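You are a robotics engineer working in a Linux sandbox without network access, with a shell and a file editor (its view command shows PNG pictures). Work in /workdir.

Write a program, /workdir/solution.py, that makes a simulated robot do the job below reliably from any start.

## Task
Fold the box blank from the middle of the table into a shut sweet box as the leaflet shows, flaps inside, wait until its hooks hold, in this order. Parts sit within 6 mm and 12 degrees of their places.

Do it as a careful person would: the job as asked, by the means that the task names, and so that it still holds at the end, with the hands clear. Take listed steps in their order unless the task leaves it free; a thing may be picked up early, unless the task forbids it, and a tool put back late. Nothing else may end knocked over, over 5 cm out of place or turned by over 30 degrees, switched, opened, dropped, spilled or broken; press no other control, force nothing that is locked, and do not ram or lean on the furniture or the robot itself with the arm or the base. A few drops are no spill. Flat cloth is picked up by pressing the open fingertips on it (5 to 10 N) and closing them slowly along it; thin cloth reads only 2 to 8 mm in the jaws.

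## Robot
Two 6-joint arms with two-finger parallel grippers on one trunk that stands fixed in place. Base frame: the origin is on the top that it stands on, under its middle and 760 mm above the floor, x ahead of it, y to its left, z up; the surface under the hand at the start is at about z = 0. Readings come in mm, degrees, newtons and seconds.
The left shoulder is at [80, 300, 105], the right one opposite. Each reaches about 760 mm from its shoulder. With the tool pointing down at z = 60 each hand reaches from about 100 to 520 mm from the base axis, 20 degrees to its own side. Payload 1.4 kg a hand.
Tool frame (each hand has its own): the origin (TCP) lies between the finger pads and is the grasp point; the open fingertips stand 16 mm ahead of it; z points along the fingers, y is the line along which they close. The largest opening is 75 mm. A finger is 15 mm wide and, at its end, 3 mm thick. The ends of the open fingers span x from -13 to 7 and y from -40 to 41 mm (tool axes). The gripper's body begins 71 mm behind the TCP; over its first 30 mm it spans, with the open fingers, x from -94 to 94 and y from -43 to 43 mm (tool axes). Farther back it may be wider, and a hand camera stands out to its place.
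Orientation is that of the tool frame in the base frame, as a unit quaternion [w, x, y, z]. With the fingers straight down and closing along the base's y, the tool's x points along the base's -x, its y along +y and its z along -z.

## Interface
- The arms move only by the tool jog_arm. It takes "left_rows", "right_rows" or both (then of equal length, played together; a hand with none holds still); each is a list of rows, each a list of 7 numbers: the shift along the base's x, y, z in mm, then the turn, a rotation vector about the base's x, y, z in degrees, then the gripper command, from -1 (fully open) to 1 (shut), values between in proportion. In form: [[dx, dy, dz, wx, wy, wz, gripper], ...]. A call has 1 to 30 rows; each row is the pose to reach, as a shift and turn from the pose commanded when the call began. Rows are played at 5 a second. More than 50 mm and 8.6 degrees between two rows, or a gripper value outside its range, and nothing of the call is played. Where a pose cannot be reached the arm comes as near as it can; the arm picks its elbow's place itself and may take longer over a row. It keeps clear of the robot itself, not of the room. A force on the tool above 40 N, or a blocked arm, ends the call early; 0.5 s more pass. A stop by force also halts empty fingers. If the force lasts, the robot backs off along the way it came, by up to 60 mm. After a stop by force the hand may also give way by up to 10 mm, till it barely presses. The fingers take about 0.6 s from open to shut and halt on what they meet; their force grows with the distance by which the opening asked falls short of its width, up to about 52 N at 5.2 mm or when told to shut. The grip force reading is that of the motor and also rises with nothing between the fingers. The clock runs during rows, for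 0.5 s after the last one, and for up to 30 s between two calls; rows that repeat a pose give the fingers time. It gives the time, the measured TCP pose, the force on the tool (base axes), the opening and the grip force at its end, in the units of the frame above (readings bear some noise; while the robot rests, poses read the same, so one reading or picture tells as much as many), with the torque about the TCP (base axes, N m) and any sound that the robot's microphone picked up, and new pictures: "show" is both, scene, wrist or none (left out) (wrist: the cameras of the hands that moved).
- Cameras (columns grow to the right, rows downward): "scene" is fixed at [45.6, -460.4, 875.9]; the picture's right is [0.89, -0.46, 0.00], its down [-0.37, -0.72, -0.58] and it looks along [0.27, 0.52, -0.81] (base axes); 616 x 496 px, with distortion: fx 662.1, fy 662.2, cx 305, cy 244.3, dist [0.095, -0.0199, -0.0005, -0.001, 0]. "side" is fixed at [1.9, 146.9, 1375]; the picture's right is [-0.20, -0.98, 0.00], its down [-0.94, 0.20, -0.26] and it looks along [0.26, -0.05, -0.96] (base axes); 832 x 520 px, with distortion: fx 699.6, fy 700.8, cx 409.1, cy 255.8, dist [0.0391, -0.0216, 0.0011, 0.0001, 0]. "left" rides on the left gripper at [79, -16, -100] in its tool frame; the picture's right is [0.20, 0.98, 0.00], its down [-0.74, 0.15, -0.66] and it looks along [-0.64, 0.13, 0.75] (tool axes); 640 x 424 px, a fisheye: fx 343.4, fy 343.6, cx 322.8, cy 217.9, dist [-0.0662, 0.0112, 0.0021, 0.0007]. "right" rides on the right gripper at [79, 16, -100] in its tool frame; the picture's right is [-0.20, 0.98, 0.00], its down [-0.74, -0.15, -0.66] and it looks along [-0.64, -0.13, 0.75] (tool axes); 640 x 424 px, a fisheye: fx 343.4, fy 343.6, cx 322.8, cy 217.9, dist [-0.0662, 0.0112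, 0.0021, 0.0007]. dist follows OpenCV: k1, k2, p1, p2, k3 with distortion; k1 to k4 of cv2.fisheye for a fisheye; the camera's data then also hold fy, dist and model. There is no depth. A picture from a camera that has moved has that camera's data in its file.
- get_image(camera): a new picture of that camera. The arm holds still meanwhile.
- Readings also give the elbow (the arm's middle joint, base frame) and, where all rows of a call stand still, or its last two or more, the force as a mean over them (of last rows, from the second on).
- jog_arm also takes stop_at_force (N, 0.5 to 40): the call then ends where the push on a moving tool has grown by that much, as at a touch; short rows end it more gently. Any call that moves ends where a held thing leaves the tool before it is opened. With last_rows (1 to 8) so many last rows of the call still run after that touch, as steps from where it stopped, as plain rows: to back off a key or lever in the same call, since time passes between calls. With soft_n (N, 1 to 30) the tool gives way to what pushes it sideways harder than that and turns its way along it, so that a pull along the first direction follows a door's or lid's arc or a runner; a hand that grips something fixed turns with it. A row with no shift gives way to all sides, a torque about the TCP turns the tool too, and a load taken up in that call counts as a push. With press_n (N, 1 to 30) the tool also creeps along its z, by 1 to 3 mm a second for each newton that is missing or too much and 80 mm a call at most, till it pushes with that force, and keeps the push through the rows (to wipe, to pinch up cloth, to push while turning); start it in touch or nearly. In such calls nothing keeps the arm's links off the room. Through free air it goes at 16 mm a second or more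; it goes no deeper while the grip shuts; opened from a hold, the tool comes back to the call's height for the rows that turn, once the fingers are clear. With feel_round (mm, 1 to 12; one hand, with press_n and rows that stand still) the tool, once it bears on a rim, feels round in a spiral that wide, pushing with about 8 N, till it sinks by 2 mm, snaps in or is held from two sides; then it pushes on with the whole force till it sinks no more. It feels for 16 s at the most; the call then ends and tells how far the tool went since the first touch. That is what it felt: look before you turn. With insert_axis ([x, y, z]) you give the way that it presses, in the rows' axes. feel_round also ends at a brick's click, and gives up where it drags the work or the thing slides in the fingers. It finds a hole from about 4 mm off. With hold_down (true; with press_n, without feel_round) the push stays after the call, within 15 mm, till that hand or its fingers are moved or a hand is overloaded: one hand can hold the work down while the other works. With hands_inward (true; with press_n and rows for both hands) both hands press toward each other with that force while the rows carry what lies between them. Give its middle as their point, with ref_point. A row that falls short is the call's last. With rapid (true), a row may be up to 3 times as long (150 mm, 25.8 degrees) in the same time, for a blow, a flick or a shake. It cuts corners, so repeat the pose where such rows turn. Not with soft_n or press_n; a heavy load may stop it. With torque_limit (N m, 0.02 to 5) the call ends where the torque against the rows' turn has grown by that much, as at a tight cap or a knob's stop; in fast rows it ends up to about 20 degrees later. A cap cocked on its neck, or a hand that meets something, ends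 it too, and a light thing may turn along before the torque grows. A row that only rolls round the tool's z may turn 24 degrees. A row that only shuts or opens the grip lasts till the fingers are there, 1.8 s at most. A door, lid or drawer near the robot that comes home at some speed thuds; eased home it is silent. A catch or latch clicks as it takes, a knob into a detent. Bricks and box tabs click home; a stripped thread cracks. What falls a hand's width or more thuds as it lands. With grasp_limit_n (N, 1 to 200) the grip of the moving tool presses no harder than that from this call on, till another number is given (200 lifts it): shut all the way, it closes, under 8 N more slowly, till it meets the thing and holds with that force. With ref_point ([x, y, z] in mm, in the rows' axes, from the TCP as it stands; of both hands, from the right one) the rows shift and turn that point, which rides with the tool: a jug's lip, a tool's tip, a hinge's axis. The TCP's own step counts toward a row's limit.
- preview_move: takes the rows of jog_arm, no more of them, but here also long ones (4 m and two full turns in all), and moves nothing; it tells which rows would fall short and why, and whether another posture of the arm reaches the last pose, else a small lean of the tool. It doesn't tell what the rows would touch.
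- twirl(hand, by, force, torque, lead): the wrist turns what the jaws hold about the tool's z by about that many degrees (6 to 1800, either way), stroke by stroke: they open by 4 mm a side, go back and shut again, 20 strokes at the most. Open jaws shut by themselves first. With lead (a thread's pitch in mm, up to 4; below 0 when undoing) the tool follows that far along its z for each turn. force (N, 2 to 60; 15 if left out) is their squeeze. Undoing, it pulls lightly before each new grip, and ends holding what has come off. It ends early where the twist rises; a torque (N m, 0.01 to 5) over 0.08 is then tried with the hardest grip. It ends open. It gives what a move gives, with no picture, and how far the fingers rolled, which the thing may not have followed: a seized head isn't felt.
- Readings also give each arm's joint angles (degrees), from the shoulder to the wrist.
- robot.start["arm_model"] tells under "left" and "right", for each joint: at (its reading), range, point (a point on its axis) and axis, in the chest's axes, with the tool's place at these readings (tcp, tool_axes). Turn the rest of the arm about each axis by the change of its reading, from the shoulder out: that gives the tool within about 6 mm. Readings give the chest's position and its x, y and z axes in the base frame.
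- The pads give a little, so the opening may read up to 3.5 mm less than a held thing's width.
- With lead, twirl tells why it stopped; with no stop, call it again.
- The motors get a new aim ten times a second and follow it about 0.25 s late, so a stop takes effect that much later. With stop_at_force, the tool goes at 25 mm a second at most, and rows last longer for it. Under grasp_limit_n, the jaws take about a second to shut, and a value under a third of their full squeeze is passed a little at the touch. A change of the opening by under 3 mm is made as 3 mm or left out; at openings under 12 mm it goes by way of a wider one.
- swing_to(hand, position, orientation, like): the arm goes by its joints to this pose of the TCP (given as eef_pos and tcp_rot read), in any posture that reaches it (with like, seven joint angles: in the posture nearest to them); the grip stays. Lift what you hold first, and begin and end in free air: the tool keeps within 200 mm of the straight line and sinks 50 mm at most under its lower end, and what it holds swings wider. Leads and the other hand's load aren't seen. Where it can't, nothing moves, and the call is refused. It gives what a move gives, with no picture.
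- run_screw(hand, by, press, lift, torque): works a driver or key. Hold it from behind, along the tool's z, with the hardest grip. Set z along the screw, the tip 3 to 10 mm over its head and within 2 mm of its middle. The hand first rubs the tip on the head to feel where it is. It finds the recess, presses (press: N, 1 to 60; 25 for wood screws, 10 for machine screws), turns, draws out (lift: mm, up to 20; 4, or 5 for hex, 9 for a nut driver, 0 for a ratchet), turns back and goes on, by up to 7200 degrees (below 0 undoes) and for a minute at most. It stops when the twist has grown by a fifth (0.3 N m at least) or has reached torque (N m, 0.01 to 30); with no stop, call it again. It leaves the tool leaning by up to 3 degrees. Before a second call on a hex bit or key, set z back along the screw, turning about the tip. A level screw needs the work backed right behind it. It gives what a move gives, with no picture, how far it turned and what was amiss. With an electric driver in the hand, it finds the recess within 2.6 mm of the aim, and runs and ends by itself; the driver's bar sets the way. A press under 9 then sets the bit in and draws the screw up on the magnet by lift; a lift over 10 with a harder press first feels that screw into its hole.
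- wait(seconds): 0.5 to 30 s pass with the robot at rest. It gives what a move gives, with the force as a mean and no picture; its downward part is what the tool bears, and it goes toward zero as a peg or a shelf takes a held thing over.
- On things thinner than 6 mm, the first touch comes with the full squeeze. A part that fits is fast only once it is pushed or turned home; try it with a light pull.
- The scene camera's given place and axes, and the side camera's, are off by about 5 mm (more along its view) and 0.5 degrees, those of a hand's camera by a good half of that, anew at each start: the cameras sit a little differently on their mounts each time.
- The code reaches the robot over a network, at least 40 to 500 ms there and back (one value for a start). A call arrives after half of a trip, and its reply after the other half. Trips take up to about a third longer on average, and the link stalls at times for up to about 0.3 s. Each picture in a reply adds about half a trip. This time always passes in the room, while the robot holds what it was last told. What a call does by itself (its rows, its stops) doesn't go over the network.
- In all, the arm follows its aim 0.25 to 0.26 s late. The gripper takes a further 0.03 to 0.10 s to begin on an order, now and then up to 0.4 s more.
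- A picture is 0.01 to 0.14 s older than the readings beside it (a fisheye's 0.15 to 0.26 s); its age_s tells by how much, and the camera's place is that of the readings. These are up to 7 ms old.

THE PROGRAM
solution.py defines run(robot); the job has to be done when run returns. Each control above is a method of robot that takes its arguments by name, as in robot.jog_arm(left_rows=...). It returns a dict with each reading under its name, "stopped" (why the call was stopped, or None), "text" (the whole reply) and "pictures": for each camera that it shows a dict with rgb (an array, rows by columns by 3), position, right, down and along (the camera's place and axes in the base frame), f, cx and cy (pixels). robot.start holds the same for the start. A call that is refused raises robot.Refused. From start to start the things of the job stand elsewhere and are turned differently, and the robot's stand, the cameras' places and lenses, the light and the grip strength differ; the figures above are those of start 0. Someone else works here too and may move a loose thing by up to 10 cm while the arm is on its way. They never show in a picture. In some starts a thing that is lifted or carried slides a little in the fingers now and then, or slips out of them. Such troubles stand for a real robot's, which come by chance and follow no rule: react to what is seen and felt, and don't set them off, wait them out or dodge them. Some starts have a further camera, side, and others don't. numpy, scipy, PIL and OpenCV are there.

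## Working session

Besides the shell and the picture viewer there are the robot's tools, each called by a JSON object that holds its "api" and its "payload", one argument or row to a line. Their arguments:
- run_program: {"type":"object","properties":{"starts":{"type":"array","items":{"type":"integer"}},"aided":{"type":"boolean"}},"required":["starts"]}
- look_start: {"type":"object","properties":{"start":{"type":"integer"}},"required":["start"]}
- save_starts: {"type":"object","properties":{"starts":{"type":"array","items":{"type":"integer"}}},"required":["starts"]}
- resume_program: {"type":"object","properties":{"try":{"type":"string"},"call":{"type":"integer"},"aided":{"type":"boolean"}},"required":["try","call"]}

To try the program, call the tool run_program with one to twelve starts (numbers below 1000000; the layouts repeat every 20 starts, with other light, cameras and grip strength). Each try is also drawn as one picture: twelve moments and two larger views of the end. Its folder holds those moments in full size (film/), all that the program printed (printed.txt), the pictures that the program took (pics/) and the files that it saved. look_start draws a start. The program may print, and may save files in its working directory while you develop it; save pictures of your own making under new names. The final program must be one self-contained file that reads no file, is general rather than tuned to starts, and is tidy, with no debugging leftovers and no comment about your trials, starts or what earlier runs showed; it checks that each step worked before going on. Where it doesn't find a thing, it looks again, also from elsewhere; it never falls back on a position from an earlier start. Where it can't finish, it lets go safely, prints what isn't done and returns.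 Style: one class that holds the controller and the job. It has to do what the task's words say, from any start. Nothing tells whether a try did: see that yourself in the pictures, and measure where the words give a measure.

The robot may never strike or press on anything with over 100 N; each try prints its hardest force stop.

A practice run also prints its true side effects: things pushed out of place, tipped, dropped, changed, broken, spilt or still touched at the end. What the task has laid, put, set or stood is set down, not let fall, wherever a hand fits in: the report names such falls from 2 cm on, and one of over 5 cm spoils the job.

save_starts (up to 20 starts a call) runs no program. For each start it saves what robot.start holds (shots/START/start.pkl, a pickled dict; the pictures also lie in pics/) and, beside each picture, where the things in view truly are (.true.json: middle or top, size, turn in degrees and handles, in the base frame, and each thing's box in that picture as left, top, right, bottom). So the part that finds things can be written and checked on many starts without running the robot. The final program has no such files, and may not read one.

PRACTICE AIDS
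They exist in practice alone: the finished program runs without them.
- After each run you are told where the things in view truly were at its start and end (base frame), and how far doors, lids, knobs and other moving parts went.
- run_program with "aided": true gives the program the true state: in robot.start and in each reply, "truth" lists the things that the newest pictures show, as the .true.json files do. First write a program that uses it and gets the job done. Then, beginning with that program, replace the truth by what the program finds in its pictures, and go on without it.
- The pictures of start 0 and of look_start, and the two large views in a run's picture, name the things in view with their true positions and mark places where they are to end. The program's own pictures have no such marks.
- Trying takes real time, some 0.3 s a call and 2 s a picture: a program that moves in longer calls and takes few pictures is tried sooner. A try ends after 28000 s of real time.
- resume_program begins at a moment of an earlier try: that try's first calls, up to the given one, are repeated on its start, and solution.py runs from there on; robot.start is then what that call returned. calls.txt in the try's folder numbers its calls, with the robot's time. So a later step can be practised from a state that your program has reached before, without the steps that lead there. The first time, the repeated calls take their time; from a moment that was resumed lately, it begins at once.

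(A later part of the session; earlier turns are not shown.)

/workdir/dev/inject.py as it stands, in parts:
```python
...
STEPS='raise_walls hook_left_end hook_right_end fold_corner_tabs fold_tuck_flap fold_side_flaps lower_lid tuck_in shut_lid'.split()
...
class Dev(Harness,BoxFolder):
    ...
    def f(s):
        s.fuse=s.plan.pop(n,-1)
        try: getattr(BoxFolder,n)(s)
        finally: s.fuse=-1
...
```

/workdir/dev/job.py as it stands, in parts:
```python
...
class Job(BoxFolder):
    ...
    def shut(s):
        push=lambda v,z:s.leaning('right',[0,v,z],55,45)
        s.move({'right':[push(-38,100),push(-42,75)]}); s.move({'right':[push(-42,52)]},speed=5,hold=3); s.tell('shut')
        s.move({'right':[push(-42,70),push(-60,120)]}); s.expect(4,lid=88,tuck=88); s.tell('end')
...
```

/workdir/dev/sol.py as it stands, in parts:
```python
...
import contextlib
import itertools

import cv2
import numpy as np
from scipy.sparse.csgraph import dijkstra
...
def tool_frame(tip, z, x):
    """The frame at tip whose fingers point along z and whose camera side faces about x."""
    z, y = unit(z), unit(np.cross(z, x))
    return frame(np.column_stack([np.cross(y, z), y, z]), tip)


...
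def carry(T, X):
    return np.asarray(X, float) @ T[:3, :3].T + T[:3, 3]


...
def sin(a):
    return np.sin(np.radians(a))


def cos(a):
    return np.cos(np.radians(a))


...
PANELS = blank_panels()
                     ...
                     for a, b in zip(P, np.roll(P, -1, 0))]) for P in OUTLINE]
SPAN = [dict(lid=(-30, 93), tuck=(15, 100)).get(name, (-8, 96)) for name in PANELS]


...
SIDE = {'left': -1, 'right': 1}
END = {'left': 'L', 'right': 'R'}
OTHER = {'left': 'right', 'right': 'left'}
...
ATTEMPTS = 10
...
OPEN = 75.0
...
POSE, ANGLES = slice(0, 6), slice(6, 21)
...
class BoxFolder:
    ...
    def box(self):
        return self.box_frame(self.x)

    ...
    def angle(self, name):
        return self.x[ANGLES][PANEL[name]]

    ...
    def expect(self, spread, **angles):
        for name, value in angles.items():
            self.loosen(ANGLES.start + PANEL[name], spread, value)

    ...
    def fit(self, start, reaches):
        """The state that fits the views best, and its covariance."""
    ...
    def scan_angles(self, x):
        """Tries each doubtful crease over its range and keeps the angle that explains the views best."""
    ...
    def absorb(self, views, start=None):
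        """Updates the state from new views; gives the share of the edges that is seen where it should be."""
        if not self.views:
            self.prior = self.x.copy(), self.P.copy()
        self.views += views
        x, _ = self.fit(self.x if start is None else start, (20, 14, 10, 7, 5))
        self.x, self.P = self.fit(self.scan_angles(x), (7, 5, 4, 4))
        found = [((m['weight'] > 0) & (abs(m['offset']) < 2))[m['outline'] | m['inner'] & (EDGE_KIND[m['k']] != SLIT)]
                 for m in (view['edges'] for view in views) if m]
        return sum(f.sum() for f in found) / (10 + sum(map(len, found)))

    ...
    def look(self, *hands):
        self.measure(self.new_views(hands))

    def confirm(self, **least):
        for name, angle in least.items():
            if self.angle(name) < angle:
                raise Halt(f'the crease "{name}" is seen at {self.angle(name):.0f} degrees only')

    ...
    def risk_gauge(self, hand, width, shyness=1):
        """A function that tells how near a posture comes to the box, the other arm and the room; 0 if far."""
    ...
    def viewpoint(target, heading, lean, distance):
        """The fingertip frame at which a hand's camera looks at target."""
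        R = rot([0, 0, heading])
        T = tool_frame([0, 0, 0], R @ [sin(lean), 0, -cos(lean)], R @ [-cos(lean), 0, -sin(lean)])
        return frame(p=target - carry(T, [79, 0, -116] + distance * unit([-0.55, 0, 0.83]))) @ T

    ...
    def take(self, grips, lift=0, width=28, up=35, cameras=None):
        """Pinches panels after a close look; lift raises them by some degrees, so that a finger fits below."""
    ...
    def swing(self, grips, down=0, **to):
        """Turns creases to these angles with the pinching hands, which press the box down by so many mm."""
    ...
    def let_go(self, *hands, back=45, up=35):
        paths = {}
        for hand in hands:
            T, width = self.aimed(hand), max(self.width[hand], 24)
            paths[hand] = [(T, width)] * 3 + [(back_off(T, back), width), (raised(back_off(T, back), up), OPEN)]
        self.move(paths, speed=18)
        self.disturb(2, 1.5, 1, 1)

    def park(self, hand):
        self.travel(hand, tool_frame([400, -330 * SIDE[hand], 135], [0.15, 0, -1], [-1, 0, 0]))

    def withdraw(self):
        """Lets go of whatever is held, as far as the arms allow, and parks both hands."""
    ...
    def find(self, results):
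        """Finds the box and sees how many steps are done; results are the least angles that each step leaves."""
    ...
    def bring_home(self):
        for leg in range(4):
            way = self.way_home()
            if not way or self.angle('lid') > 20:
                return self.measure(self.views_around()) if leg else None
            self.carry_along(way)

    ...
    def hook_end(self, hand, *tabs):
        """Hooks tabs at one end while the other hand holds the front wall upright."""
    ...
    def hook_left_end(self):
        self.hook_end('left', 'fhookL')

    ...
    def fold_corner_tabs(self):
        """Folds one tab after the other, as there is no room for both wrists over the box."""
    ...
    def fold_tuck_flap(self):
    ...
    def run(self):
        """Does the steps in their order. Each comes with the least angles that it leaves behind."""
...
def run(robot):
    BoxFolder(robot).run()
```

```bash
cd /workdir && sed -n 830,1237p dev/sol.py
```

```text
        """Takes a hand's camera to where it sees the whole box from about this heading."""
        middle = carry(self.level, [0, 60, 0] if self.angle('back') < 45 else [0, 0, 60]) - [0, 60 * SIDE[hand], 0]
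        risk = self.risk_gauge(hand, OPEN)
        for less, lean, distance in itertools.product((0, 25, 50), (8, 20, 35), (300, 275)):
            T = self.viewpoint(middle, SIDE[hand] * (heading - less), lean, distance)
            if self.reaches(hand, T) and risk(self.solve(hand, T)) < 8:
                return self.travel(hand, T)
        self.park(hand)

    def views_around(self):
        views = []
        for heading in (40, 85):
            for hand in HANDS:
                self.overlook(hand, heading)
            views += self.new_views(HANDS)
        return views

    def shapes(self):
        """The ways in which the back wall and the lid may stand by now."""
        upright = [dict(back=90, lid=lid) for lid in range(0, 91 if self.done >= 3 else 1, 15)]
        return upright if self.done else [dict(back=back, lid=0) for back in (0, 30, 60)] + upright

    def spot(self, view):
        """Searches a view for the box in any shape, first far and wide, then round the place found."""
        wide = (150, range(-120, 121, 6)) if self.done else (220, range(-180, 180, 6))
        for span, turns in (wide, (60, range(-12, 13, 3))):
            found = []
            for shape in self.shapes():
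                self.expect(3, **shape)
                found.append((self.search(view, span, turns), shape))
            (score, *place), shape = max(found, key=lambda finding: finding[0])
            if score < 300:
                raise Halt(f'the {view["name"]} camera does not show the box')
            for index, spread, value in zip((2, 3, 4), (5, 15, 15), place):
                self.loosen(index, spread, value)
        self.expect(3, **shape)
        self.disturb(0, 0)

    def recognise(self, views, loose):
        """Measures the box, whose place is roughly known and whose loose creases may stand anyhow."""
        x, P, tried = self.x, self.P, []
        for shape in self.shapes():
            self.x, self.P = x.copy(), P.copy()
            self.expect(3, **{name: self.angle(name) for name in loose} | shape)
            self.absorb(views, self.rough_state(views))
            tried.append((sum(self.likeness(view, view['panels']) for view in views), self.x, shape))
        _, start, shape = max(tried, key=lambda trial: trial[0])
        self.x, self.P = x, P
        self.expect(25, **{name: shape.get(name, self.angle(name)) for name in loose})
        self.measure(views, start)

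    def find(self, results):
        """Finds the box and sees how many steps are done; results are the least angles that each step leaves."""
        for least in results[self.done:]:
            self.expect(3, **{name: min(self.angle(name), angle - 12) for name, angle in least.items()})
        hooked = {name: 90 for least in results[:min(self.done, 3)] for name in least}
        self.expect(1, **hooked)
        self.disturb(15, 5)
        for camera in ('scene', None, 'right', 'left'):
            with contextlib.suppress(Halt), self.tentatively():
                if camera in HANDS:
                    self.overlook(camera, 40)
                if camera:
                    self.spot(*self.new_views([camera]))
                self.recognise(self.views_around(), [name for name in list(PANELS)[1:] if name not in hooked])
                break
        else:
            raise Halt('no camera shows the box')
        self.done = next(i for i, least in enumerate(results) if (i >= self.done and not least)
                         or any(self.angle(name) < angle for name, angle in least.items()))

    def way_home(self):
        """Motions that carry the box home, turning it before it comes near the trunk; none if it is there."""
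        turn = (HOME[0] - self.x[2] + 180) % 360 - 180
        if abs(turn) < 4 and np.linalg.norm(HOME[1:] - self.x[3:5]) < 12:
            return []
        start, end = carry(self.level, [0, 68, 0]), carry(on_table(*HOME), [0, 68, 0])
        return [frame(p=(end - start) * [f ** (1 + abs(turn) / 50), f, 0]) @ turn_about(start, [0, 0, turn * f])
                for f in np.linspace(0, 1, 2 + int(max(abs(turn) / 6, np.linalg.norm(end - start) / 15)))]

    def carrying_range(self, hand, grip, way):
        """How many steps of the way a hand can carry the box by this grip and still let go, and how easily."""
        low, high = (self.gripping(grip, **{grip[0]: angle}) for angle in self.carrying_angles(grip[0]))
        rooms = list(itertools.takewhile(lambda room: room > 5, (self.room(hand, self.solve(hand, M @ high)) for M in way)))
        stops = [i for i, M in enumerate(way[:len(rooms)])
                 if self.reaches(hand, M @ low, M @ back_off(low, 45), raised(M @ back_off(low, 45), 35))]
        return (stops[-1], min(rooms[:stops[-1] + 1])) if 0 in stops else (0, 0)

    def carrying_angles(self, wall):
        """The angles at which a wall is taken and let go, and at which it is held on the way."""
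        rest = self.angle(wall)
        return (rest, rest) if rest > 75 else (rest + 9, max(rest + 9, 68))

    def carry_along(self, way):
        """Carries the box by a wall as far along the way as one hand gets with one grip."""
        styles = (45, 1), (35, 1), (25, 1), (0, 1), (0, -1), (-25, -1)
        fronts = [(hand, self.front_grip(hand, 0, *style)) for hand in HANDS for style in styles]
        ends = [(hand, self.flap_grip(hand, 'end', 116, 0, lean)) for hand in HANDS for lean in (0, 30)]
        for choices in (fronts, ends):
            (last, _), hand, grip = max(((self.carrying_range(*choice, way), *choice) for choice in choices),
                                        key=lambda choice: choice[0])
            if last:
                break
        else:
            raise Halt('no hand reaches a wall to carry it by')
        wall, start = grip[0], self.level
        rest, (low, high) = self.angle(wall), self.carrying_angles(wall)
        self.park(OTHER[hand])
        self.take({hand: grip}, low - rest, 24)
        self.swing({hand: grip}, **{wall: high})
        T, mend = self.aimed(hand), start @ inv(self.level)
        self.move({hand: [(raised(M @ frame(rot(f * rotvec(mend[:3, :3])), f * mend[:3, 3]) @ T, 3), 0)
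                          for M, f in zip(way, np.linspace(0, 1, last + 1))]}, speed=25, turn=8)
        end = way[last] @ start
        self.x[2:5] = rotvec(end[:3, :3])[2], *end[:2, 3]
        self.swing({hand: grip}, **{wall: low})
        self.let_go(hand)
        self.disturb(5, 3)
        self.expect(6, **{wall: rest})
        self.look(hand)

    def bring_home(self):
        for leg in range(4):
            way = self.way_home()
            if not way or self.angle('lid') > 20:
                return self.measure(self.views_around()) if leg else None
            self.carry_along(way)

    # ------------------------------------------------------------ the tray

    def raise_walls(self):
        """Folds up the end walls, the front and the back, and hooks the first tab while the back is held."""
        left = {'left': self.flap_grip('left', 'end', 116, -22, 38)}
        right = {'right': self.flap_grip('right', 'end', 116, 0, 0)}
        self.take(left | right, 11)
        self.swing(left | right, endL=91, endR=91)
        self.swing(right, endR=52)
        self.let_go('right')
        self.expect(6, endR=45)
        right = {'right': self.front_grip('right')}
        self.take(right, 8, 24)
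        self.confirm(endL=80)
        self.swing(right, front=91)
        self.swing(right, front=55)
        self.let_go('right')
        self.expect(6, front=53, endR=40, fhookR=3)
        self.raise_back()
        self.hook('left', 'bhookL')
        self.let_go('right', back=35, up=20)
        self.expect(4, back=90, lid=-5)
        self.look(*HANDS)
        self.confirm(back=80)

    def raise_back(self):
        """Lifts the lid by its side flap while the left hand pins the floor and holds its end wall up."""
        def pin(u, z):
            return self.leaning('left', [u, -15, z], 0, 30) @ frame(rot([-3, 0, 0])), 62

        right = {'right': self.flap_grip('right', 'side', 107, 150, 18)}
        self.take(right, max(11, 40 - self.angle('sideR')))
        self.move({'left': [(self.aimed('left'), 12)]}, hold=1)
        self.move({'left': [pin(62, 22), pin(61, 2)]}, speed=6)
        self.swing(right, back=45, sideR=35)
        # Halfway up, the wrist needs another hold; the flap rests in the barely open jaws meanwhile.
        right = {'right': self.flap_grip('right', 'side', 107, 150, -20)}
        self.move({'right': [(self.aimed('right'), 4)]}, hold=1)
        self.move({'right': [(self.gripping(right['right']), 4)]}, turn=7)
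        self.move({'right': [(self.aimed('right'), 0)]}, hold=2)
        self.swing(right, back=96, sideR=22, lid=-12)
        # Drawn forward and down, the back wall bears on the end wall's edge and the floor on the table.
        self.move({'right': [(frame(p=self.level[:3, :3] @ [0, -7, -6]) @ self.aimed('right'), 0)]})
        self.expect(2, back=90, endL=88)
        self.expect(6, lid=-6, sideR=22, endR=38, bhookR=2, bhookL=self.angle('bhookL') - 5)
        self.move({'left': [pin(63, 20), (self.leaning('left', [75, -15, 70], 0, 45), 62)]})
        self.disturb(7, 3, 1, 1)

    def hook(self, hand, tab):
        """Pinches a hook tab and its end wall together until the ear holds in its slit."""
        v, z, lean = (29, 27, 53) if tab.startswith('b') else (-25, 30, 30)

        def over(u, back=0):
            return self.leaning(hand, [u, v - back, z + max(2 * back - 40, 0)], 0, lean)

        def out():
            return [(over(97, 20), 70), (over(100, 42), 70)] if lean > 45 else [(back_off(over(98), 60), 70)]

        self.travel(hand, *out()[-1])
        self.look(hand)
        for _ in range(3):
            self.move({hand: out()[-2::-1] + [(over(97), 70)]}, speed=10)
            self.move({hand: [(over(89.7), 0)]}, speed=6, hold=6)
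            self.move({hand: [(over(93), 60)] + out()})
            self.disturb(2, 1, 1, 1)
            self.expect(15, **{tab: 88})
            self.look(hand)
            if self.angle(tab) > 72:
                return self.expect(1, **{tab: 89, 'end' + END[hand]: 90})
        raise Halt(f'the hook "{tab}" does not take')

    def straddle(self, hand, first, second, z):
        """Open fingers from the hand's own end with their tips at two points (u, v); and their opening."""
        first, second = np.r_[first, z], np.r_[second, z]
        out = np.cross(unit(first - second), [0, 0, 1])
        T = self.at(hand, (first + second) / 2, -sin(52) * out - [0, 0, cos(52)], out)
        return T @ frame(p=[3, 0, 0]), np.linalg.norm(first - second)

    def wipe_front_tab(self, hand):
        """One finger stands the end wall up and keeps it there while the other wipes the tab over it."""
        end, tab = 'end' + END[hand], 'fhook' + END[hand]
        if self.angle(end) < 80:
            self.move({hand: [self.straddle(hand, [137, -4], [152, -68], 21)]})
            self.move({hand: [self.straddle(hand, [91 + 49 * cos(a), -4], [106 + 49 * cos(a), -68], 49 * sin(a) - 14)
                              for a in (45, 60, 75, 90)]}, speed=6)
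        else:
            self.move({hand: [self.straddle(hand, [u, -4], [u + 14, -68], 35) for u in (120, 93)]})
        self.move({hand: [self.straddle(hand, [90, -6], second, 34)
                          for second in ([102, -55], [99, -45], [95, -36], [91, -30], [87, -27])]}, speed=4, hold=2)
        self.move({hand: [self.straddle(hand, [100, -6], [100, -27], 34),
                          self.straddle(hand, [140, -6], [150, -45], 60)]}, speed=10)
        self.disturb(2, 1, 1, 1)
        self.expect(3, **{end: 88})
        self.expect(15, **{tab: 58})

    def wipe_back_tab(self, hand):
        tab = 'bhook' + END[hand]

        def finger(angle, off=0, z=14):
            tip = [90.3 + 25 * cos(angle) + off * sin(angle), 61 - 25 * sin(angle) + off * cos(angle), z]
            return self.at(hand, tip, [-cos(30), 0, -sin(30)], [0, -1, 0])

        self.travel(hand, raised(back_off(finger(self.angle(tab), 10), 45), 20), 0)
        self.look(hand)
        rest = self.angle(tab)
        self.move({hand: [(back_off(finger(rest, 10), back), 0) for back in (18, 0)]})
        self.move({hand: [(finger(a), 0) for a in np.linspace(rest, 90, 6)] + [(finger(90, -2, 17), 0)]}, speed=5, hold=2)
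        self.move({hand: [(finger(90, 10), 0), (raised(back_off(finger(90, 10), 40), 20), 0)]}, speed=10)
        self.disturb(2, 1, 1, 1)
        self.expect(15, **{tab: 58})

    def hook_end(self, hand, *tabs):
        """Hooks tabs at one end while the other hand holds the front wall upright."""
        holder = {OTHER[hand]: self.front_grip(OTHER[hand])}
        self.travel(hand, *self.straddle(hand, [145, -4], [160, -68], 70))
        self.take(holder, 8 if self.angle('front') < 75 else 0, 24, cameras=HANDS)
        self.swing(holder, front=90.5)
        self.disturb(2, 1, 1, 1)
        self.expect(8, **{tabs[0]: self.angle(tabs[0])})
        self.look(hand)
        self.confirm(front=80)
        for tab in tabs:
            if self.angle(tab) < 40:
                (self.wipe_front_tab if tab.startswith('f') else self.wipe_back_tab)(hand)
            self.hook(hand, tab)
        self.let_go(OTHER[hand])

    def hook_left_end(self):
        self.hook_end('left', 'fhookL')

    def hook_right_end(self):
        self.hook_end('right', 'fhookR', 'bhookR')

    # ------------------------------------------------------------ the lid

    def fold_corner_tabs(self):
        """Folds one tab after the other, as there is no room for both wrists over the box."""
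        for hand in ('right', 'left'):
            tab, s = 'corner' + END[hand], SIDE[hand]
            grip = {hand: (tab, tool_frame([s * 111, 225, 0], [-s * sin(12), -cos(12), 0], [s, 0, 0]))}
            self.park(OTHER[hand])
            self.expect(15 if hand == 'right' else 3, tuck=self.angle('tuck'))
            self.expect(15, **{tab: self.angle(tab)})
            self.take(grip, width=30, up=0)
            self.swing(grip, **{tab: 115})
            self.swing(grip, **{tab: 60})
            self.let_go(hand, up=10)
            self.expect(3, lid=self.angle('lid'), tuck=self.angle('tuck'))
            self.expect(12, **{tab: 55})
            self.look(hand)
            self.confirm(**{tab: 48})

    def fold_tuck_flap(self):
        grip = 'tuck', tool_frame([42, 224, 0], [-sin(55), -cos(55), 0], [cos(55), -sin(55), 0])
        self.travel('left', self.viewpoint(carry(self.level, [-20, 40, 120]), -70, 50, 290))
        self.take({'right': grip}, width=26, up=0)
        farthest = max((a for a in range(88, 105, 2) if self.reaches('right', raised(self.gripping(grip, tuck=a), -5))),
                       default=88)
        self.swing({'right': grip}, down=5, tuck=farthest)
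        self.swing({'right': grip}, down=1, tuck=56)
        self.let_go('right', up=10)
        self.expect(4, lid=self.angle('lid'))
        self.expect(8, tuck=46, sideL=22, sideR=22, cornerL=58, cornerR=58)
        self.look(*HANDS)
        self.confirm(tuck=37)

    def fold_side_flaps(self):
        """Squeezes both side flaps in and draws the lid forward by them, till the end walls keep them in."""
        def finger(hand, u, along, depth, heading, lid, down=0):
            T = self.leaning(hand, on_lid(u, along, depth, lid) - [0, 0, down], heading, 60 + max(lid, 0) / 7)
            return T @ frame(p=[0, -14 * SIDE[hand], 0]), 28

        def on_flap(hand, angle=None, out=0):
            a = self.angle('side' + END[hand]) if angle is None else angle
            return finger(hand, 90 + 37 * cos(a) + out, 72 - a / 20, 37 * sin(a) - 17, 12, self.angle('lid'))

        for hand in HANDS:
            self.travel(hand, *on_flap(hand, out=30))
        self.look(*HANDS)
        lid = self.angle('lid')
        self.move({hand: [on_flap(hand, out=8)] for hand in HANDS})
        self.move({hand: [on_flap(hand, a) for a in np.linspace(self.angle('side' + END[hand]), 85, 5)]
                   + [finger(hand, 86, 67, 20, 22, lid)] for hand in HANDS}, speed=4, hold=1)
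        self.expect(3, sideL=90, sideR=90, cornerL=90, cornerR=90)
        self.move({hand: [finger(hand, 86, 67, 20, 28, a, min(3, (a - lid) / 4)) for a in np.linspace(lid, 56, 7)[1:]]
                   for hand in HANDS}, speed=5)
        self.move({hand: [finger(hand, 98, 67, 20, 28, 56, 3), finger(hand, 135, 80, 20, 40, 40)]
                   for hand in HANDS}, speed=8)
        self.disturb(3, 2)
        self.expect(10, tuck=45, sideL=88, sideR=88)
        self.expect(15, lid=38)
        self.look(*HANDS)
        self.confirm(lid=20, sideL=78, sideR=78)

    def pusher(self, radius, angle, lean=52):
        """The shut right hand with its tip so far from the lid's hinge, where the lid would be at this angle."""
        return self.leaning('right', on_lid(0, radius, 0, angle), 55, lean), 0

    def measure_lid(self, **expected):
        self.disturb(4, 2)
        self.expect(1, sideL=88, sideR=88)
        self.expect(20, **expected)
        self.travel('right', *self.pusher(165, 63, 45))
        self.overlook('left', 85)
        self.look(*HANDS)

    def lower_lid(self):
        """Strokes the lid forward by its upper edge, and toward its hinge, so that the box does not tip."""
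        start = min(self.angle('lid'), 58) - 14
        self.travel('right', *self.pusher(140, start))
        self.move({'right': [self.pusher(*point) for point in np.linspace([103, start], [94, 55], 6)]}, speed=6)
        self.move({'right': [self.pusher(97, 46), self.pusher(140, 46)]})
        self.measure_lid(lid=60, tuck=self.angle('tuck'))
        self.confirm(lid=52)

    def tuck_in(self):
        """Pushes the tuck flap in behind the front wall, while the left hand keeps the box from sliding."""
        def backstop(v, z):
            return self.leaning('left', [25, v, z], 96, 15), 0

        pusher, angle = self.pusher, self.angle('lid') + self.angle('tuck') / 9
        self.travel('left', *backstop(92, 70))
        self.move({'left': [backstop(88, 8), backstop(72, 8)]})
        self.travel('right', *pusher(145, angle - 3))
        self.move({'right': [pusher(122, angle)]}, speed=6)
        self.move({'right': [pusher(radius, angle + 2) for radius in (114, 106, 96)],
                   'left': [backstop(v, 8) for v in (66, 63, 58)]}, speed=4, hold=1)
        self.move({'right': [pusher(96, a) for a in np.linspace(angle + 2, 87, 3)[1:]]}, speed=4, hold=1)
        self.move({'right': [pusher(116, 87), pusher(130, 82)], 'left': [backstop(70, 8), backstop(85, 12)]}, speed=8)
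        self.move({'left': [backstop(92, 70)]})
        self.measure_lid(lid=78, tuck=85)
        self.confirm(lid=73, tuck=80)

    def shut_lid(self):
        """Presses the lid home, waits with the hands off and sees that everything holds."""
        self.travel('right', *self.pusher(110, 61, 45))
        self.move({'right': [self.pusher(100, 74, 45), self.pusher(96, 91, 45)]}, speed=6, hold=3)
        self.move({'right': [self.pusher(98, 79, 45), self.pusher(133, 59, 45)]})
        self.park('right')
        self.disturb(4, 2)
        self.expect(20, lid=85, tuck=87, sideL=88, sideR=88, front=89, endL=90, endR=90)
        self.call('wait', seconds=5)
        self.measure(self.views_around())
        self.confirm(lid=86, tuck=58, sideL=64, sideR=64, front=80, endL=80, endR=80)
        for hand in HANDS:
            self.park(hand)
        self.call('wait', seconds=3)

    # ------------------------------------------------------------ the job

    def run(self):
        """Does the steps in their order. Each comes with the least angles that it leaves behind."""
        steps = [(self.raise_walls, 'raise the walls', dict(back=75, endL=75, bhookL=72)),
                 (self.hook_left_end, 'hook the left end', dict(front=75, fhookL=72)),
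                 (self.hook_right_end, 'hook the right end', dict(endR=75, fhookR=72, bhookR=72)),
                 (self.fold_corner_tabs, 'fold the corner tabs', {}),
                 (self.fold_tuck_flap, 'fold the tuck flap', {}),
                 (self.fold_side_flaps, 'fold the side flaps', dict(lid=20, sideL=64, sideR=64)),
                 (self.lower_lid, 'lower the lid', dict(lid=52)),
                 (self.tuck_in, 'tuck the lid in', dict(lid=73, tuck=70)),
                 (self.shut_lid, 'shut the lid', {})]
        for _ in range(ATTEMPTS):
            try:
                self.find([least for _, _, least in steps])
                self.bring_home()
                for step, _, _ in steps[self.done:]:
                    step()
                    self.done += 1
                break
            except Halt as trouble:
                print(f'Could not {steps[self.done][1]}: {trouble}.')
                self.withdraw()
        if self.done < len(steps):
            print('Not done:', ', '.join(name for _, name, _ in steps[self.done:]) + '.')
        else:
            print('The box is folded and shut.')


def run(robot):
    BoxFolder(robot).run()
```

```bash
cd /workdir && cat dev/full.py; echo ------; cat dev/inject.py; echo -----; cat tmp/ovl.py; echo -----; cat tmp/dry.py; echo ----; cat tmp/f1.py
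```

```text
import sys; sys.path.insert(0,'/workdir/dev')
from harness import *
class Dev(Harness,BoxFolder):
    def script(s): s.run()
def run(robot): start(Dev,robot)
------
import sys; sys.path.insert(0,'/workdir/dev')
from harness import *
STEPS='raise_walls hook_left_end hook_right_end fold_corner_tabs fold_tuck_flap fold_side_flaps lower_lid tuck_in shut_lid'.split()
PLAYS=[32,14,25,14,9,7,5,11,4]
class Dev(Harness,BoxFolder):
    fuse=-1
    def script(s):
        rng=np.random.default_rng(int(abs(s.now['right_eef_pos'][2]*1000+s.now['left_eef_pos'][0]*10)))
        s.plan={STEPS[i]:int(rng.integers(2,PLAYS[i]+1)) for i in rng.choice(9,3,replace=False,p=np.array([4,2,3,1.5,1.5,2,2,3,1])/20)}
        s.say('== PLAN',s.plan); s.run()
    def play(s,steps,hold=0):
        super().play(steps,hold); s.fuse-=1
        if s.fuse==0: raise Halt('INJECTED')
def wrap(n):
    def f(s):
        s.fuse=s.plan.pop(n,-1)
        try: getattr(BoxFolder,n)(s)
        finally: s.fuse=-1
    return f
for n in STEPS: setattr(Dev,n,wrap(n))
def run(robot): start(Dev,robot)
-----
import sys; sys.path.insert(0,'/workdir/dev')
from replay import *
run='045_start407'; pics=pictures(run); cams={h:load(pics[n]) for h,n in zip(HANDS,(210,211))}
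j0=revive(BoxFolder,f'runs/{run}/st/211.pkl'); V={h:j0.make_view(h,cams[h]) for h in HANDS}
def test(zf,aim,leans,dists,lid,tuck,dy=60):
    out=[]
    for heading,hand in itertools.product((40,85),HANDS):
        j=revive(BoxFolder,f'runs/{run}/st/211.pkl'); j.x[2:5]=HOME; j.expect(1,lid=lid,tuck=tuck,cornerL=55,cornerR=55,sideL=22 if lid<10 else 88,sideR=22 if lid<10 else 88)
        j.aim[OTHER[hand]]=j.solve(OTHER[hand],tool_frame([400, -330 * SIDE[OTHER[hand]], 135], [0.15, 0, -1], [-1, 0, 0]))
        middle=carry(j.level,[0,0,zf(lid)])-[0,dy*SIDE[hand],0]; risk=j.risk_gauge(hand,OPEN)
        for less,lean,distance in itertools.product((0,25,50),leans,dists):
            R=rot([0,0,SIDE[hand]*(heading-less)]); T=tool_frame([0,0,0],R@[sin(lean),0,-cos(lean)],R@[-cos(lean),0,-sin(lean)])
            T=frame(p=middle-carry(T,[79,0,-116]+distance*unit(aim)))@T
            if j.reaches(hand,T) and risk(j.solve(hand,T))<8: break
        else: out.append('none'); continue
        v=dict(V[hand]); q=j.solve(hand,T); C=T@inv(j.true_chain(hand,v['q'])[0])@j.camera(v,j.x)[0]
        F=inv(C)@panel_frames(j.box,j.x[ANGLES]); fr=[]
        for grp in (('tuck','cornerL','cornerR'),('lid',),('front','endL','endR')):
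            X=np.vstack([carry(F[PANEL[n]],GRID[PANEL[n]]) for n in grp]); fr.append(sample(v['free'],project(v['cam'],X)[:,None],0).mean())
        out.append(f'{heading-less}/{lean}/{distance}:'+','.join(f'{100*f:.0f}' for f in fr))
    return ' '.join(out)
for name,a in dict(now=(lambda l:60,[-.55,0,.83],(8,20,35),(300,275)),
                   hi=(lambda l:55+55*cos(l),[-.55,0,.83],(8,20,35),(300,275)),
                   aim=(lambda l:55+45*cos(l),[-.45,0,.89],(20,30,40),(300,275)),
                   aim2=(lambda l:55+45*cos(l),[-.45,0,.89],(30,40,50),(320,290)),
                   aim3=(lambda l:55+45*cos(l),[-.42,0,.91],(40,30,50),(320,290))).items():
    for lid,tuck in ((-5,28),(58,46),(90,86)): print(name,lid,test(*a,lid,tuck))
-----
import sys; sys.path.insert(0,'dev'); sys.path.insert(0,'.')
from harness import *
import solution
j=solution.Dev(DryRobot()); j.dry=True; j.frames=[]
try: j.script()
except Halt as e: print('HALT',e)
except SystemExit: pass
print('time',j.time); pickle.dump(j.frames,open('tmp/frames.pkl','wb'))
----
"""first find, offline"""
import sys; sys.path.insert(0,'/workdir/dev')
from replay import *
cv2.setNumThreads(1)
RES=[dict(back=75, endL=75, bhookL=72),dict(front=75, fhookL=72),dict(endR=75, fhookR=72, bhookR=72),{},{},dict(lid=20, sideL=75, sideR=75),dict(lid=52),dict(lid=73, tuck=80),{}]
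if __name__=='__main__':
  for run in sys.argv[1:]:
    j=revive(BoxFolder,f'runs/{run}/st/0.pkl'); ns=sorted(pictures(run))[:5]
    j.new_views=lambda c:[view_at(j,run,ns[0])]; j.views_around=lambda:[view_at(j,run,n) for n in ns[1:]]
    t=time.time(); old=revive(BoxFolder,f'runs/{run}/st/{ns[-1]}.pkl')
    try: j.find(RES)
    except Halt as e: print(run,e); continue
    sh=[]
    for v in j.views:
        m=v['edges']; f=((m['weight'] > 0) & (abs(m['offset']) < 2))[m['outline'] | m['inner'] & (EDGE_KIND[m['k']] != SLIT)]; sh.append(f'{f.mean():.2f}/{len(f)}')
    print(run,j.done,j.x[2:5]-old.x[2:5],' '.join(sh),' '.join(f'{n}={a:.0f}({b:.0f})' for n,a,b in zip(PANELS,j.x[ANGLES],A0) if abs(a-b)>5),f'{time.time()-t:.0f}s',flush=True)
```

```bash
cd /workdir && cat dev/harness.py; cat tmp/cmp.py; ls; ls tries | tail -30; nproc
```

```text
import os,sys,time,copy
from viz import *
from scipy.spatial import ConvexHull
def cyl(a,b,r,n=10):
    a,b=np.array(a,float),np.array(b,float); d=unit(b-a); e=unit(np.cross(d,[.3,.5,.8])); f=np.cross(d,e)
    ring=[r*(e*cos(t)+f*sin(t)) for t in np.arange(n)*360/n]; return np.vstack([a+ring,b+ring])
def parts(j,hand,q,w):
    T,P,A=j.true_chain(hand,q); out=[('f' if i<6 else 'rack',carry(T,h)) for i,h in enumerate(hand_hulls(w))]
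    y=-18 if hand=='left' else 18
    out.append(('motor',carry(T,cyl([-44,0,-116],[-44,0,-200],32))))
    out.append(('cam',carry(T,np.array([89,y,-127])+19*BALL)))
    out.append(('stalk',carry(T,cyl([-12,0,-135],[89,y,-127],8,6))))
    out.append(('w5',cyl(P[4]+A[4]*15,P[4]-A[4]*70,34)))
    out.append(('w4',np.vstack([cyl(P[3]-A[3]*38,P[3]+A[3]*38,34),cyl(P[4]+A[4]*15,P[4]-A[4]*40,30)])))
    out.append(('fore',cyl(P[2],P[3],38))); out.append(('upper',cyl(P[1],P[2],36)))
    return out
def surf(H):
    f=np.linspace(0,1,6)[:,None,None]; s=ConvexHull(H).simplices; e=np.vstack([s[:,:2],s[:,1:],s[:,::2]])
    return (f*H[e[:,0]]+(1-f)*H[e[:,1]]).reshape(-1,3)
def sdist(H,X):
    eq=ConvexHull(H).equations; return (X@eq[:,:3].T+eq[:,3]).max(1).min()
def panel_pts():
    out=[]
    for i,P in enumerate(OUTLINE):
        g=np.mgrid[P[:,0].min():P[:,0].max():5,P[:,1].min():P[:,1].max():5].reshape(2,-1).T
        g=g[[cv2.pointPolygonTest(P.astype(np.float32),tuple(map(float,x)),False)>=0 for x in g]]
        out.append(np.vstack([np.c_[g,np.zeros(len(g))],EDGE_PLACE[EDGE_PANEL==i]]))
    return out
PP=panel_pts()
POLE=cyl([0,0,0],[0,0,900],27); FOOT=cyl([0,0,0],[0,0,100],52)
PILE=np.array([[x,y,z] for x,y in ((420,218),(295,265),(215,345),(200,520),(540,520),(540,340)) for z in (-10,45)],float)
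def clear(j,cfg,box=True,lim=12):
    """cfg {hand:(q,w)} -> {pair: distance} under lim"""
    out={}; H={h:parts(j,h,*cfg[h]) for h in HANDS}
    def put(k,d):
        if d<lim: out[k]=min(out.get(k,1e9),d)
    near=lambda a,b:np.maximum(a.min(0)-b.max(0),b.min(0)-a.max(0)).max()<lim
    F=panel_frames(j.box,j.x[ANGLES]); X=[carry(f,p) for f,p in zip(F,PP)]
    for h in HANDS:
        for n,a in H[h]:
            if n!='upper': put(f'{h[0]}.{n}/table',a[:,2].min())
            low=a[a[:,2]<260]
            if len(low): put(f'{h[0]}.{n}/FAR',520-low[:,0].max())
            if near(a,PILE): put(f'{h[0]}.{n}/PILE',sdist(PILE,surf(a)))
            for o in (POLE,FOOT):
                if near(a,o): put(f'{h[0]}.{n}/pole',sdist(o,surf(a)))
            if n in('f','rack','cam','motor'):
                for nm,o in (('base',cyl([60,300*(1 if h=='left' else -1),0],[60,300*(1 if h=='left' else -1),140],48)),H[h][-1]):
                    if near(a,o): put(f'{h[0]}.{n}/{nm}',sdist(o,surf(a)))
            if box:
                for name,x in zip(PANELS,X):
                    if near(a,x): put(f'{h[0]}.{n}/{name}',sdist(a,x))
    for n,a in H['left']:
        for m,b in H['right']:
            if near(a,b): put(f'l.{n}/r.{m}',min(sdist(a,surf(b)),sdist(b,surf(a))))
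    return out
def sketch(j,cfg=None,eye=(-1,-.5,.7),size=480,sc=1.1,text='',at=None):
    cfg=cfg or {h:(j.aim[h],j.width[h]) for h in HANDS}
    d=-unit(eye); r=unit(np.cross(d,[0,0,1])); dn=np.cross(d,r); R=np.array([r,dn,d]); c=carry(j.box,[0,0,80] if at is None else at)
    tris=[]
    for F,P,n in zip(panel_frames(j.box,j.x[ANGLES]),OUTLINE,PANELS):
        X=carry(F,np.c_[P,np.zeros(len(P))]); tris.append((X,(120,170,210) if n[:-1] not in('fhook','bhook','corner') else (90,140,230),True))
    for h in HANDS:
        for n,a in parts(j,h,*cfg[h]):
            hull=ConvexHull(a)
            for s,e in zip(hull.simplices,hull.equations):
                if e[:3]@d<0: tris.append((a[s],(200,120,90) if h=='left' else (110,180,110),False))
    im=np.full((size,size,3),245,np.uint8); Z=np.full((size,size),1e9); yy,xx=np.mgrid[:size,:size]
    for X,col,edge in tris:
        Y=(X-c)@R.T*sc; p=Y[:,:2]+size/2; n=np.linalg.svd(Y-Y.mean(0))[2][2]
        if abs(n[2])<.02: continue
        m=np.zeros((size,size),np.uint8); cv2.fillPoly(m,[p.round().astype(np.int32)],1)
        if edge: cv2.polylines(m,[p.round().astype(np.int32)],True,2)
        z=Y[0,2]-((xx-p[0,0])*n[0]+(yy-p[0,1])*n[1])/n[2]; k=(m>0)&(z<Z); Z[k]=z[k]
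        im[k]=np.array(col)*(.55+.45*abs(n@unit([.3,.5,.8]))); im[k&(m==2)]=30
    cv2.putText(im,text,(4,16),0,.5,(0,0,200),1); return im
def truth_state(r):
    T=[t for t in r.get('truth',[]) if -290<t['centre'][1]<270 and t['centre'][0]<515]
    b=[t for t in T if t['name']=='box blank']; out={TRUE[t['name']]:t['now'] for t in T if t['name'] in TRUE}
    return (b[0] if b else None),out
class DryRobot:
    Refused=RuntimeError
    def __init__(s): s.start=Fake(0).start
def who():
    f=sys._getframe(2); out=[]
    while f and len(out)<2:
        n=f.f_code.co_name
        if n not in('move','play','look','measure','script','run','start','<module>'): out.append(f'{n}:{f.f_lineno}')
        f=f.f_back
    return '/'.join(out[::-1])
class Harness:
    dry=False; n=0; frames=None; loud=False; boxcheck=True
    def say(s,*a):
        t=' '.join(str(x) for x in a)
        if s.dry or s.loud and t.startswith('=='): print(t)
        if not s.dry: open('full.txt','a').write(t+'\n')
    def save(s):
        if not s.dry:
            os.makedirs('st',exist_ok=True)
            pickle.dump({k:v for k,v in s.__dict__.items() if k not in('robot','views','now','loud')}|{'now':{k:v for k,v in s.now.items() if k!='pictures'},'views':[]},open(f'st/{s.n}.pkl','wb'))
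    def resume(s,run,n):
        s.__dict__.update(pickle.load(open(f'/workdir/runs/{run}/st/{n}.pkl','rb'))); s.views=[]
        s.x,s.P=s.x[:STATE].copy(),s.P[:STATE,:STATE].copy()
    def call(s,tool,**a):
        if s.dry: return
        s.save()
        r=super().call(tool,**a); s.n+=1
        if 'truth' in r:
            b,t=truth_state(r); s.tr=getattr(s,'tr',{})|t; s.fresh=t
            if b: s.tb=b
        if tool=='get_image': return r
        for l in r['text'].split('\n'):
            if l and not (l.startswith(('t:','left_','right_','chest')) or 'joints allow' in l): s.say('    >',l[:250])
        return r
    def changes(s):
        b=getattr(s,'tb',None); old=s.__dict__.setdefault('told',{}); new={k:v for k,v in getattr(s,'fresh',{}).items() if abs(v-old.get(k,999))>=2}; old.update(new)
        return ('%d %d %d y%d t%d '%(*b['centre'],round((b['yaw']+270)%360-180),b['tilt']) if b else '')+' '.join(f'{k}={v:.0f}' for k,v in new.items())
    def play(s,steps,hold=0):
        if s.dry:
            N=max(map(len,steps.values())); worst={}
            for i in sorted({*range(0,N,2),N-1}):
                cfg={h:steps[h][min(i,len(steps[h])-1)] if h in steps else (s.aim[h],s.width[h]) for h in HANDS}
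                for k,d in clear(s,cfg,box=s.boxcheck).items(): worst[k]=min(worst.get(k,99),d)
            for h in steps: s.aim[h],s.width[h]=steps[h][-1]
            mg=min(np.minimum(q-s.model[h]['range'][:,0],s.model[h]['range'][:,1]-q).min() for h in steps for q,_ in steps[h])
            s.time=getattr(s,'time',0)+(N+hold)*.2+.8
            print(f'{len(s.frames)} {who()} {"".join(h[0] for h in steps)} rows {N} margin {mg:.0f}',' '.join(f'{k}={d:.0f}' for k,d in sorted(worst.items(),key=lambda x:x[1])[:7]))
            s.snap(who()); return
        try: super().play(steps,hold)
        finally:
            s.say(f"== #{s.n} t={s.now['t']:.0f} {who()}",s.changes()); t='     '
            for h in steps:
                E=inv(s.box)@s.pose(h); A=inv(s.box)@s.aimed(h)
                t+=f" | {h[0]} at {E[:3,3]} err {E[:3,3]-A[:3,3]} {rotvec(E[:3,:3]@A[:3,:3].T)} F {np.array(s.now[h+'_force'])@s.box[:3,:3]} w {s.now[h+'_width']}"
            s.say(t)
    def look(s,*c,**k):
        if s.dry: s.time=getattr(s,'time',0)+1.5; return
        super().look(*c,**k)
    def absorb(s,views,start=None):
        t=time.time(); q=super().absorb(views,start)
        if sys._getframe(1).f_code.co_name=='recognise': return q
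        os.makedirs('ov',exist_ok=True)
        for i,v in enumerate(views): cv2.imwrite(f"ov/{s.n:03d}_{i}{v['name']}.jpg",overlay(v,1,f'{q:.2f}'))
        sd=np.sqrt(np.diag(s.P))[ANGLES]; fresh=getattr(s,'fresh',{})
        s.say(f'#{s.n} look {tuple(v["name"] for v in views)} share {q:.2f} pose',s.x[POSE],'true',getattr(s,'tb',{}).get('centre'),' '.join(f"{n}={s.angle(n):.0f}"+(f"({s.tr[n]:.0f})" if n in fresh else '')+('?' if sd[i]>3 else '') for i,n in enumerate(PANELS) if i),f'{time.time()-t:.1f}s')
        off=' '.join(f'{n}={s.angle(n):.0f}({s.tr[n]:.0f})' for n in fresh if abs(s.angle(n)-s.tr[n])>5 and n!='fhookR')
        s.say(f'== #{s.n}   seen {q:.2f} {who()}',off)
        return q
    def views_around(s):
        if not s.dry: return super().views_around()
        for heading in (40,85):
            for h in HANDS: s.overlook(h,heading)
    def measure(s,*a):
        if not s.dry: super().measure(*a)
    def withdraw(s):
        e=sys.exc_info()[1]; s.say(f'== #{s.n} HALT step {s.done}: {e}')
        if s.dry or s.once: raise SystemExit
        super().withdraw()
    once=False
    def snap(s,text=''):
        if s.dry: s.frames.append((text,copy.deepcopy({k:getattr(s,k) for k in('x','aim','width')})))
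    def shot(s,*cams):
        if s.dry: return
        os.makedirs('ov',exist_ok=True)
        for c in cams: cv2.imwrite(f'ov/{s.n+1:03d}_{c}.jpg',s.call('get_image',camera=c)['pictures'][c]['rgb'][...,::-1])
    def pose(s,h): return s.aimed(h) if s.dry else super().pose(h)
    def find(s,results):
        if not s.dry:
            super().find(results); return s.say(f'== #{s.n} FOUND done={s.done}',s.x[2:5])
        if s.prior is None: s.x[2:5]=eval(os.environ.get('AT','-90,270,-15')); s.x[ANGLES]=A0; s.prior=1
        s.views_around()

def start(cls,robot):
    if 'arm_model' not in robot.start:
        j=cls(DryRobot()); j.robot=robot
    else: j=cls(robot)
    try: j.script()
    except Halt as e: j.say('== HALT',e); print('HALT',e)
    except SystemExit: pass
    j.say('== END',' '.join(f'{k}={v:.0f}' for k,v in getattr(j,'tr',{}).items()))
    j.save()
"""compact per-run digest: only notable lines"""
import sys,re,glob
pat=sys.argv[1]; key=sys.argv[2] if len(sys.argv)>2 else None
for d in sorted(glob.glob(f'/workdir/runs/{pat}')):
    L=[l.rstrip() for l in open(d+'/full.txt')]
    print('---',d.split('/')[-1])
    if key:
        for l in L:
            if l.startswith('==') and re.search(key,l): print(re.sub(r'_run_code:88/|:\d+/travel:\d+','',l[3:150]))
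    else:
        seen=[(float(l.split()[3]),l.split()[1]) for l in L if l.startswith('==') and ' seen ' in l and 'HALT' not in l]
        print(' min seen',sorted(seen)[:3])
        for l in L:
            if 'HALT' in l or 'END' in l or l.startswith('    >') : print(' ',l[:200])
dev
pics
runs
shots
solution.py
start0
tmp
2ls: cannot access 'tries': No such file or directory
```

```bash
cd /workdir && python tmp/ovl.py
```

```text
now -5 40/8/275:16,97,76 40/8/275:9,95,73 85/20/300:41,100,99 85/8/275:11,100,73
now 58 40/8/275:52,95,76 40/8/275:44,92,73 85/20/300:61,100,99 85/8/275:52,100,73
now 90 40/8/275:98,95,76 40/8/275:92,91,73 85/20/300:100,100,99 85/8/275:48,100,73
hi -5 40/20/275:77,98,86 40/20/275:76,97,85 85/35/300:100,100,100 85/35/275:100,100,100
hi 58 40/20/300:61,98,82 40/20/300:56,95,81 85/20/275:64,100,98 85/20/275:61,100,90
hi 90 40/8/275:96,94,75 40/8/275:89,91,71 85/8/275:52,100,80 85/8/275:45,100,71
aim -5 40/20/275:76,98,95 40/20/275:76,97,92 85/30/275:99,100,100 85/30/275:99,100,100
aim 58 40/20/300:92,98,88 40/20/300:89,95,87 85/20/275:67,100,99 85/20/275:64,100,95
aim 90 40/20/300:100,97,85 40/20/300:100,94,84 85/20/300:100,100,100 85/20/300:100,100,95
aim2 -5 40/30/320:78,100,100 40/30/320:77,98,98 85/30/290:100,100,100 60/30/320:100,100,99
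aim2 58 40/30/320:88,100,96 40/30/320:85,98,94 85/30/290:69,100,100 85/30/290:67,100,100
aim2 90 40/30/320:100,98,89 40/30/320:100,95,86 85/30/320:100,100,100 85/30/320:100,100,100
aim3 -5 40/40/320:78,100,100 40/40/320:77,100,99 85/40/290:100,100,100 60/40/320:100,100,100
aim3 58 40/40/320:97,100,100 40/30/320:96,98,97 85/40/290:74,100,100 85/40/290:70,100,100
aim3 90 40/30/320:100,98,93 40/30/320:100,97,91 85/40/320:100,100,100 85/40/290:100,100,100
```

```bash
cd /workdir && python - <<'EOF'
s=open('dev/sol.py').read()
def rep(a,b):
    global s
    assert s.count(a)==1,(s.count(a),a)
    s=s.replace(a,b)
rep("""        middle = carry(self.level, [0, 60, 0] if self.angle('back') < 45 else [0, 0, 60]) - [0, 60 * SIDE[hand], 0]
        risk = self.risk_gauge(hand, OPEN)
        for less, lean, distance in itertools.product((0, 25, 50), (8, 20, 35), (300, 275)):
            T = self.viewpoint(middle, SIDE[hand] * (heading - less), lean, distance)
""","""        middle = [0, 60, 0] if self.angle('back') < 45 else [0, 0, 58 + 52 * cos(self.angle('lid'))]
        target, risk = carry(self.level, middle) - [0, 60 * SIDE[hand], 0], self.risk_gauge(hand, OPEN)
        for less, lean, distance in itertools.product((0, 25, 50), (8, 20, 35), (300, 275)):
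            T = self.viewpoint(target, SIDE[hand] * (heading - less), lean, distance)
""")
rep("""        self.x, self.P = self.fit(self.scan_angles(x), (7, 5, 4, 4))
""","""        self.x, self.P = self.fit(self.scan_angles(x), (7, 5, 4, 4))
        self.x[ANGLES] = np.clip(self.x[ANGLES], *SPAN.T)
""")
rep("""SPAN = [dict(lid=(-30, 93), tuck=(15, 100)).get(name, (-8, 96)) for name in PANELS]
""","""SPAN = np.array([dict(lid=(-30, 93), tuck=(15, 100)).get(name, (-8, 96)) for name in PANELS])
""")
rep("""    def hook_left_end(self):
        self.hook_end('left', 'fhookL')

    def hook_right_end(self):
        self.hook_end('right', 'fhookR', 'bhookR')

""","")
a=s.index("    def fold_corner_tabs(self):"); b=s.index("    def fold_tuck_flap(self):")
s=s[:a]+'''    def fold_corner_tab(self, hand):
        """Folds the tab at the hand's own end, with the other hand away: two wrists do not fit over the box."""
        tab, s = 'corner' + END[hand], SIDE[hand]
        grip = {hand: (tab, tool_frame([s * 111, 225, 0], [-s * sin(12), -cos(12), 0], [s, 0, 0]))}
        self.park(OTHER[hand])
        self.expect(15 if hand == 'right' else 3, tuck=self.angle('tuck'))
        self.expect(15, **{tab: self.angle(tab)})
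        self.take(grip, width=30, up=0)
        self.swing(grip, **{tab: 115})
        self.swing(grip, **{tab: 60})
        self.let_go(hand, up=10)
        self.expect(3, lid=self.angle('lid'), tuck=self.angle('tuck'))
        self.expect(12, **{tab: 55})
        self.look(hand)
        self.confirm(**{tab: 48})

'''+s[b:]
a=s.index("        steps = [(self.raise_walls"); b=s.index("def run(robot):")
s=s[:a]+'''        steps = [('raise the walls', self.raise_walls, dict(back=75, endL=75, bhookL=72)),
                 ('hook the left end', partial(self.hook_end, 'left', 'fhookL'), dict(front=75, fhookL=72)),
                 ('hook the right end', partial(self.hook_end, 'right', 'fhookR', 'bhookR'),
                  dict(endR=75, fhookR=72, bhookR=72)),
                 ('fold the right corner tab', partial(self.fold_corner_tab, 'right'), {}),
                 ('fold the left corner tab', partial(self.fold_corner_tab, 'left'), {}),
                 ('fold the tuck flap', self.fold_tuck_flap, {}),
                 ('fold the side flaps', self.fold_side_flaps, dict(lid=20, sideL=64, sideR=64)),
                 ('lower the lid', self.lower_lid, dict(lid=52)),
                 ('tuck the lid in', self.tuck_in, dict(lid=73, tuck=70)),
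                 ('shut the lid', self.shut_lid, {})]
        names, actions, results = zip(*steps)
        for _ in range(ATTEMPTS):
            try:
                self.find(results)
                self.bring_home()
                for action in actions[self.done:]:
                    action()
                    self.done += 1
                print('The box is folded and shut.')
                return
            except Halt as trouble:
                print(f'Could not {names[self.done]}: {trouble}.')
                self.withdraw()
        print('Not done:', ', '.join(names[self.done:]) + '.')


'''+s[b:]
rep("""import itertools

import cv2""","""import itertools
from functools import partial

import cv2""")
open('dev/sol.py','w').write(s)
s=open('dev/inject.py').read()
a=s.index('STEPS='); b=s.index('class Dev')
s=s[:a]+"""STEPS='raise_walls hook_end fold_corner_tab fold_tuck_flap fold_side_flaps lower_lid tuck_in shut_lid'.split()
PLAYS=[32,14,25,7,7,9,7,5,11,4]
"""+s[b:]
s=s.replace("s.plan={STEPS[i]:int(rng.integers(2,PLAYS[i]+1)) for i in rng.choice(9,3,replace=False,p=np.array([4,2,3,1.5,1.5,2,2,3,1])/20)}","s.plan={int(i):int(rng.integers(2,PLAYS[i]+1)) for i in rng.choice(10,3,replace=False,p=np.array([3,2,2.5,2,2,2,2,2,1.5,1])/20)}")
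s=s.replace("def f(s):\n        s.fuse=s.plan.pop(n,-1)\n        try: getattr(BoxFolder,n)(s)","def f(s,*a):\n        s.fuse=s.plan.pop(s.done,-1)\n        try: getattr(BoxFolder,n)(s,*a)")
open('dev/inject.py','w').write(s)
EOF
cat dev/inject.py; cp dev/full.py solution.py; AT=9,290,-10 python tmp/dry.py > tmp/dry.txt 2>&1; grep -E "overlook|HALT|Error|time" tmp/dry.txt | cut -c1-170; cp dev/sol.py solution.py
```

```text
import sys; sys.path.insert(0,'/workdir/dev')
from harness import *
STEPS='raise_walls hook_end fold_corner_tab fold_tuck_flap fold_side_flaps lower_lid tuck_in shut_lid'.split()
PLAYS=[32,14,25,7,7,9,7,5,11,4]
class Dev(Harness,BoxFolder):
    fuse=-1
    def script(s):
        rng=np.random.default_rng(int(abs(s.now['right_eef_pos'][2]*1000+s.now['left_eef_pos'][0]*10)))
        s.plan={int(i):int(rng.integers(2,PLAYS[i]+1)) for i in rng.choice(10,3,replace=False,p=np.array([3,2,2.5,2,2,2,2,2,1.5,1])/20)}
        s.say('== PLAN',s.plan); s.run()
    def play(s,steps,hold=0):
        super().play(steps,hold); s.fuse-=1
        if s.fuse==0: raise Halt('INJECTED')
def wrap(n):
    def f(s,*a):
        s.fuse=s.plan.pop(s.done,-1)
        try: getattr(BoxFolder,n)(s,*a)
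        finally: s.fuse=-1
    return f
for n in STEPS: setattr(Dev,n,wrap(n))
def run(robot): start(Dev,robot)
0 overlook:838/travel:736 l rows 9 margin 10 
1 overlook:838/travel:736 r rows 10 margin 7 
2 overlook:838/travel:736 l rows 6 margin 13 
3 overlook:838/travel:736 r rows 6 margin 15 
20 overlook:838/travel:736 l rows 9 margin 12 
21 overlook:838/travel:736 r rows 9 margin 17 
22 overlook:838/travel:736 l rows 6 margin 13 
23 overlook:838/travel:736 r rows 6 margin 13 
120 overlook:838/travel:736 l rows 10 margin 6 
130 overlook:838/travel:736 l rows 6 margin 3 
135 overlook:838/travel:736 l rows 6 margin 4 
136 overlook:838/travel:736 r rows 10 margin 6 
137 overlook:838/travel:736 l rows 6 margin 5 
138 overlook:838/travel:736 r rows 6 margin 4 
== #0 HALT step 9: the crease "lid" is seen at 85 degrees only
time 396.1000000000008
```

```bash
cd /workdir && cp dev/sol.py dev/sol_v7.py && cp dev/inject.py solution.py
```

```text
(no output)
```

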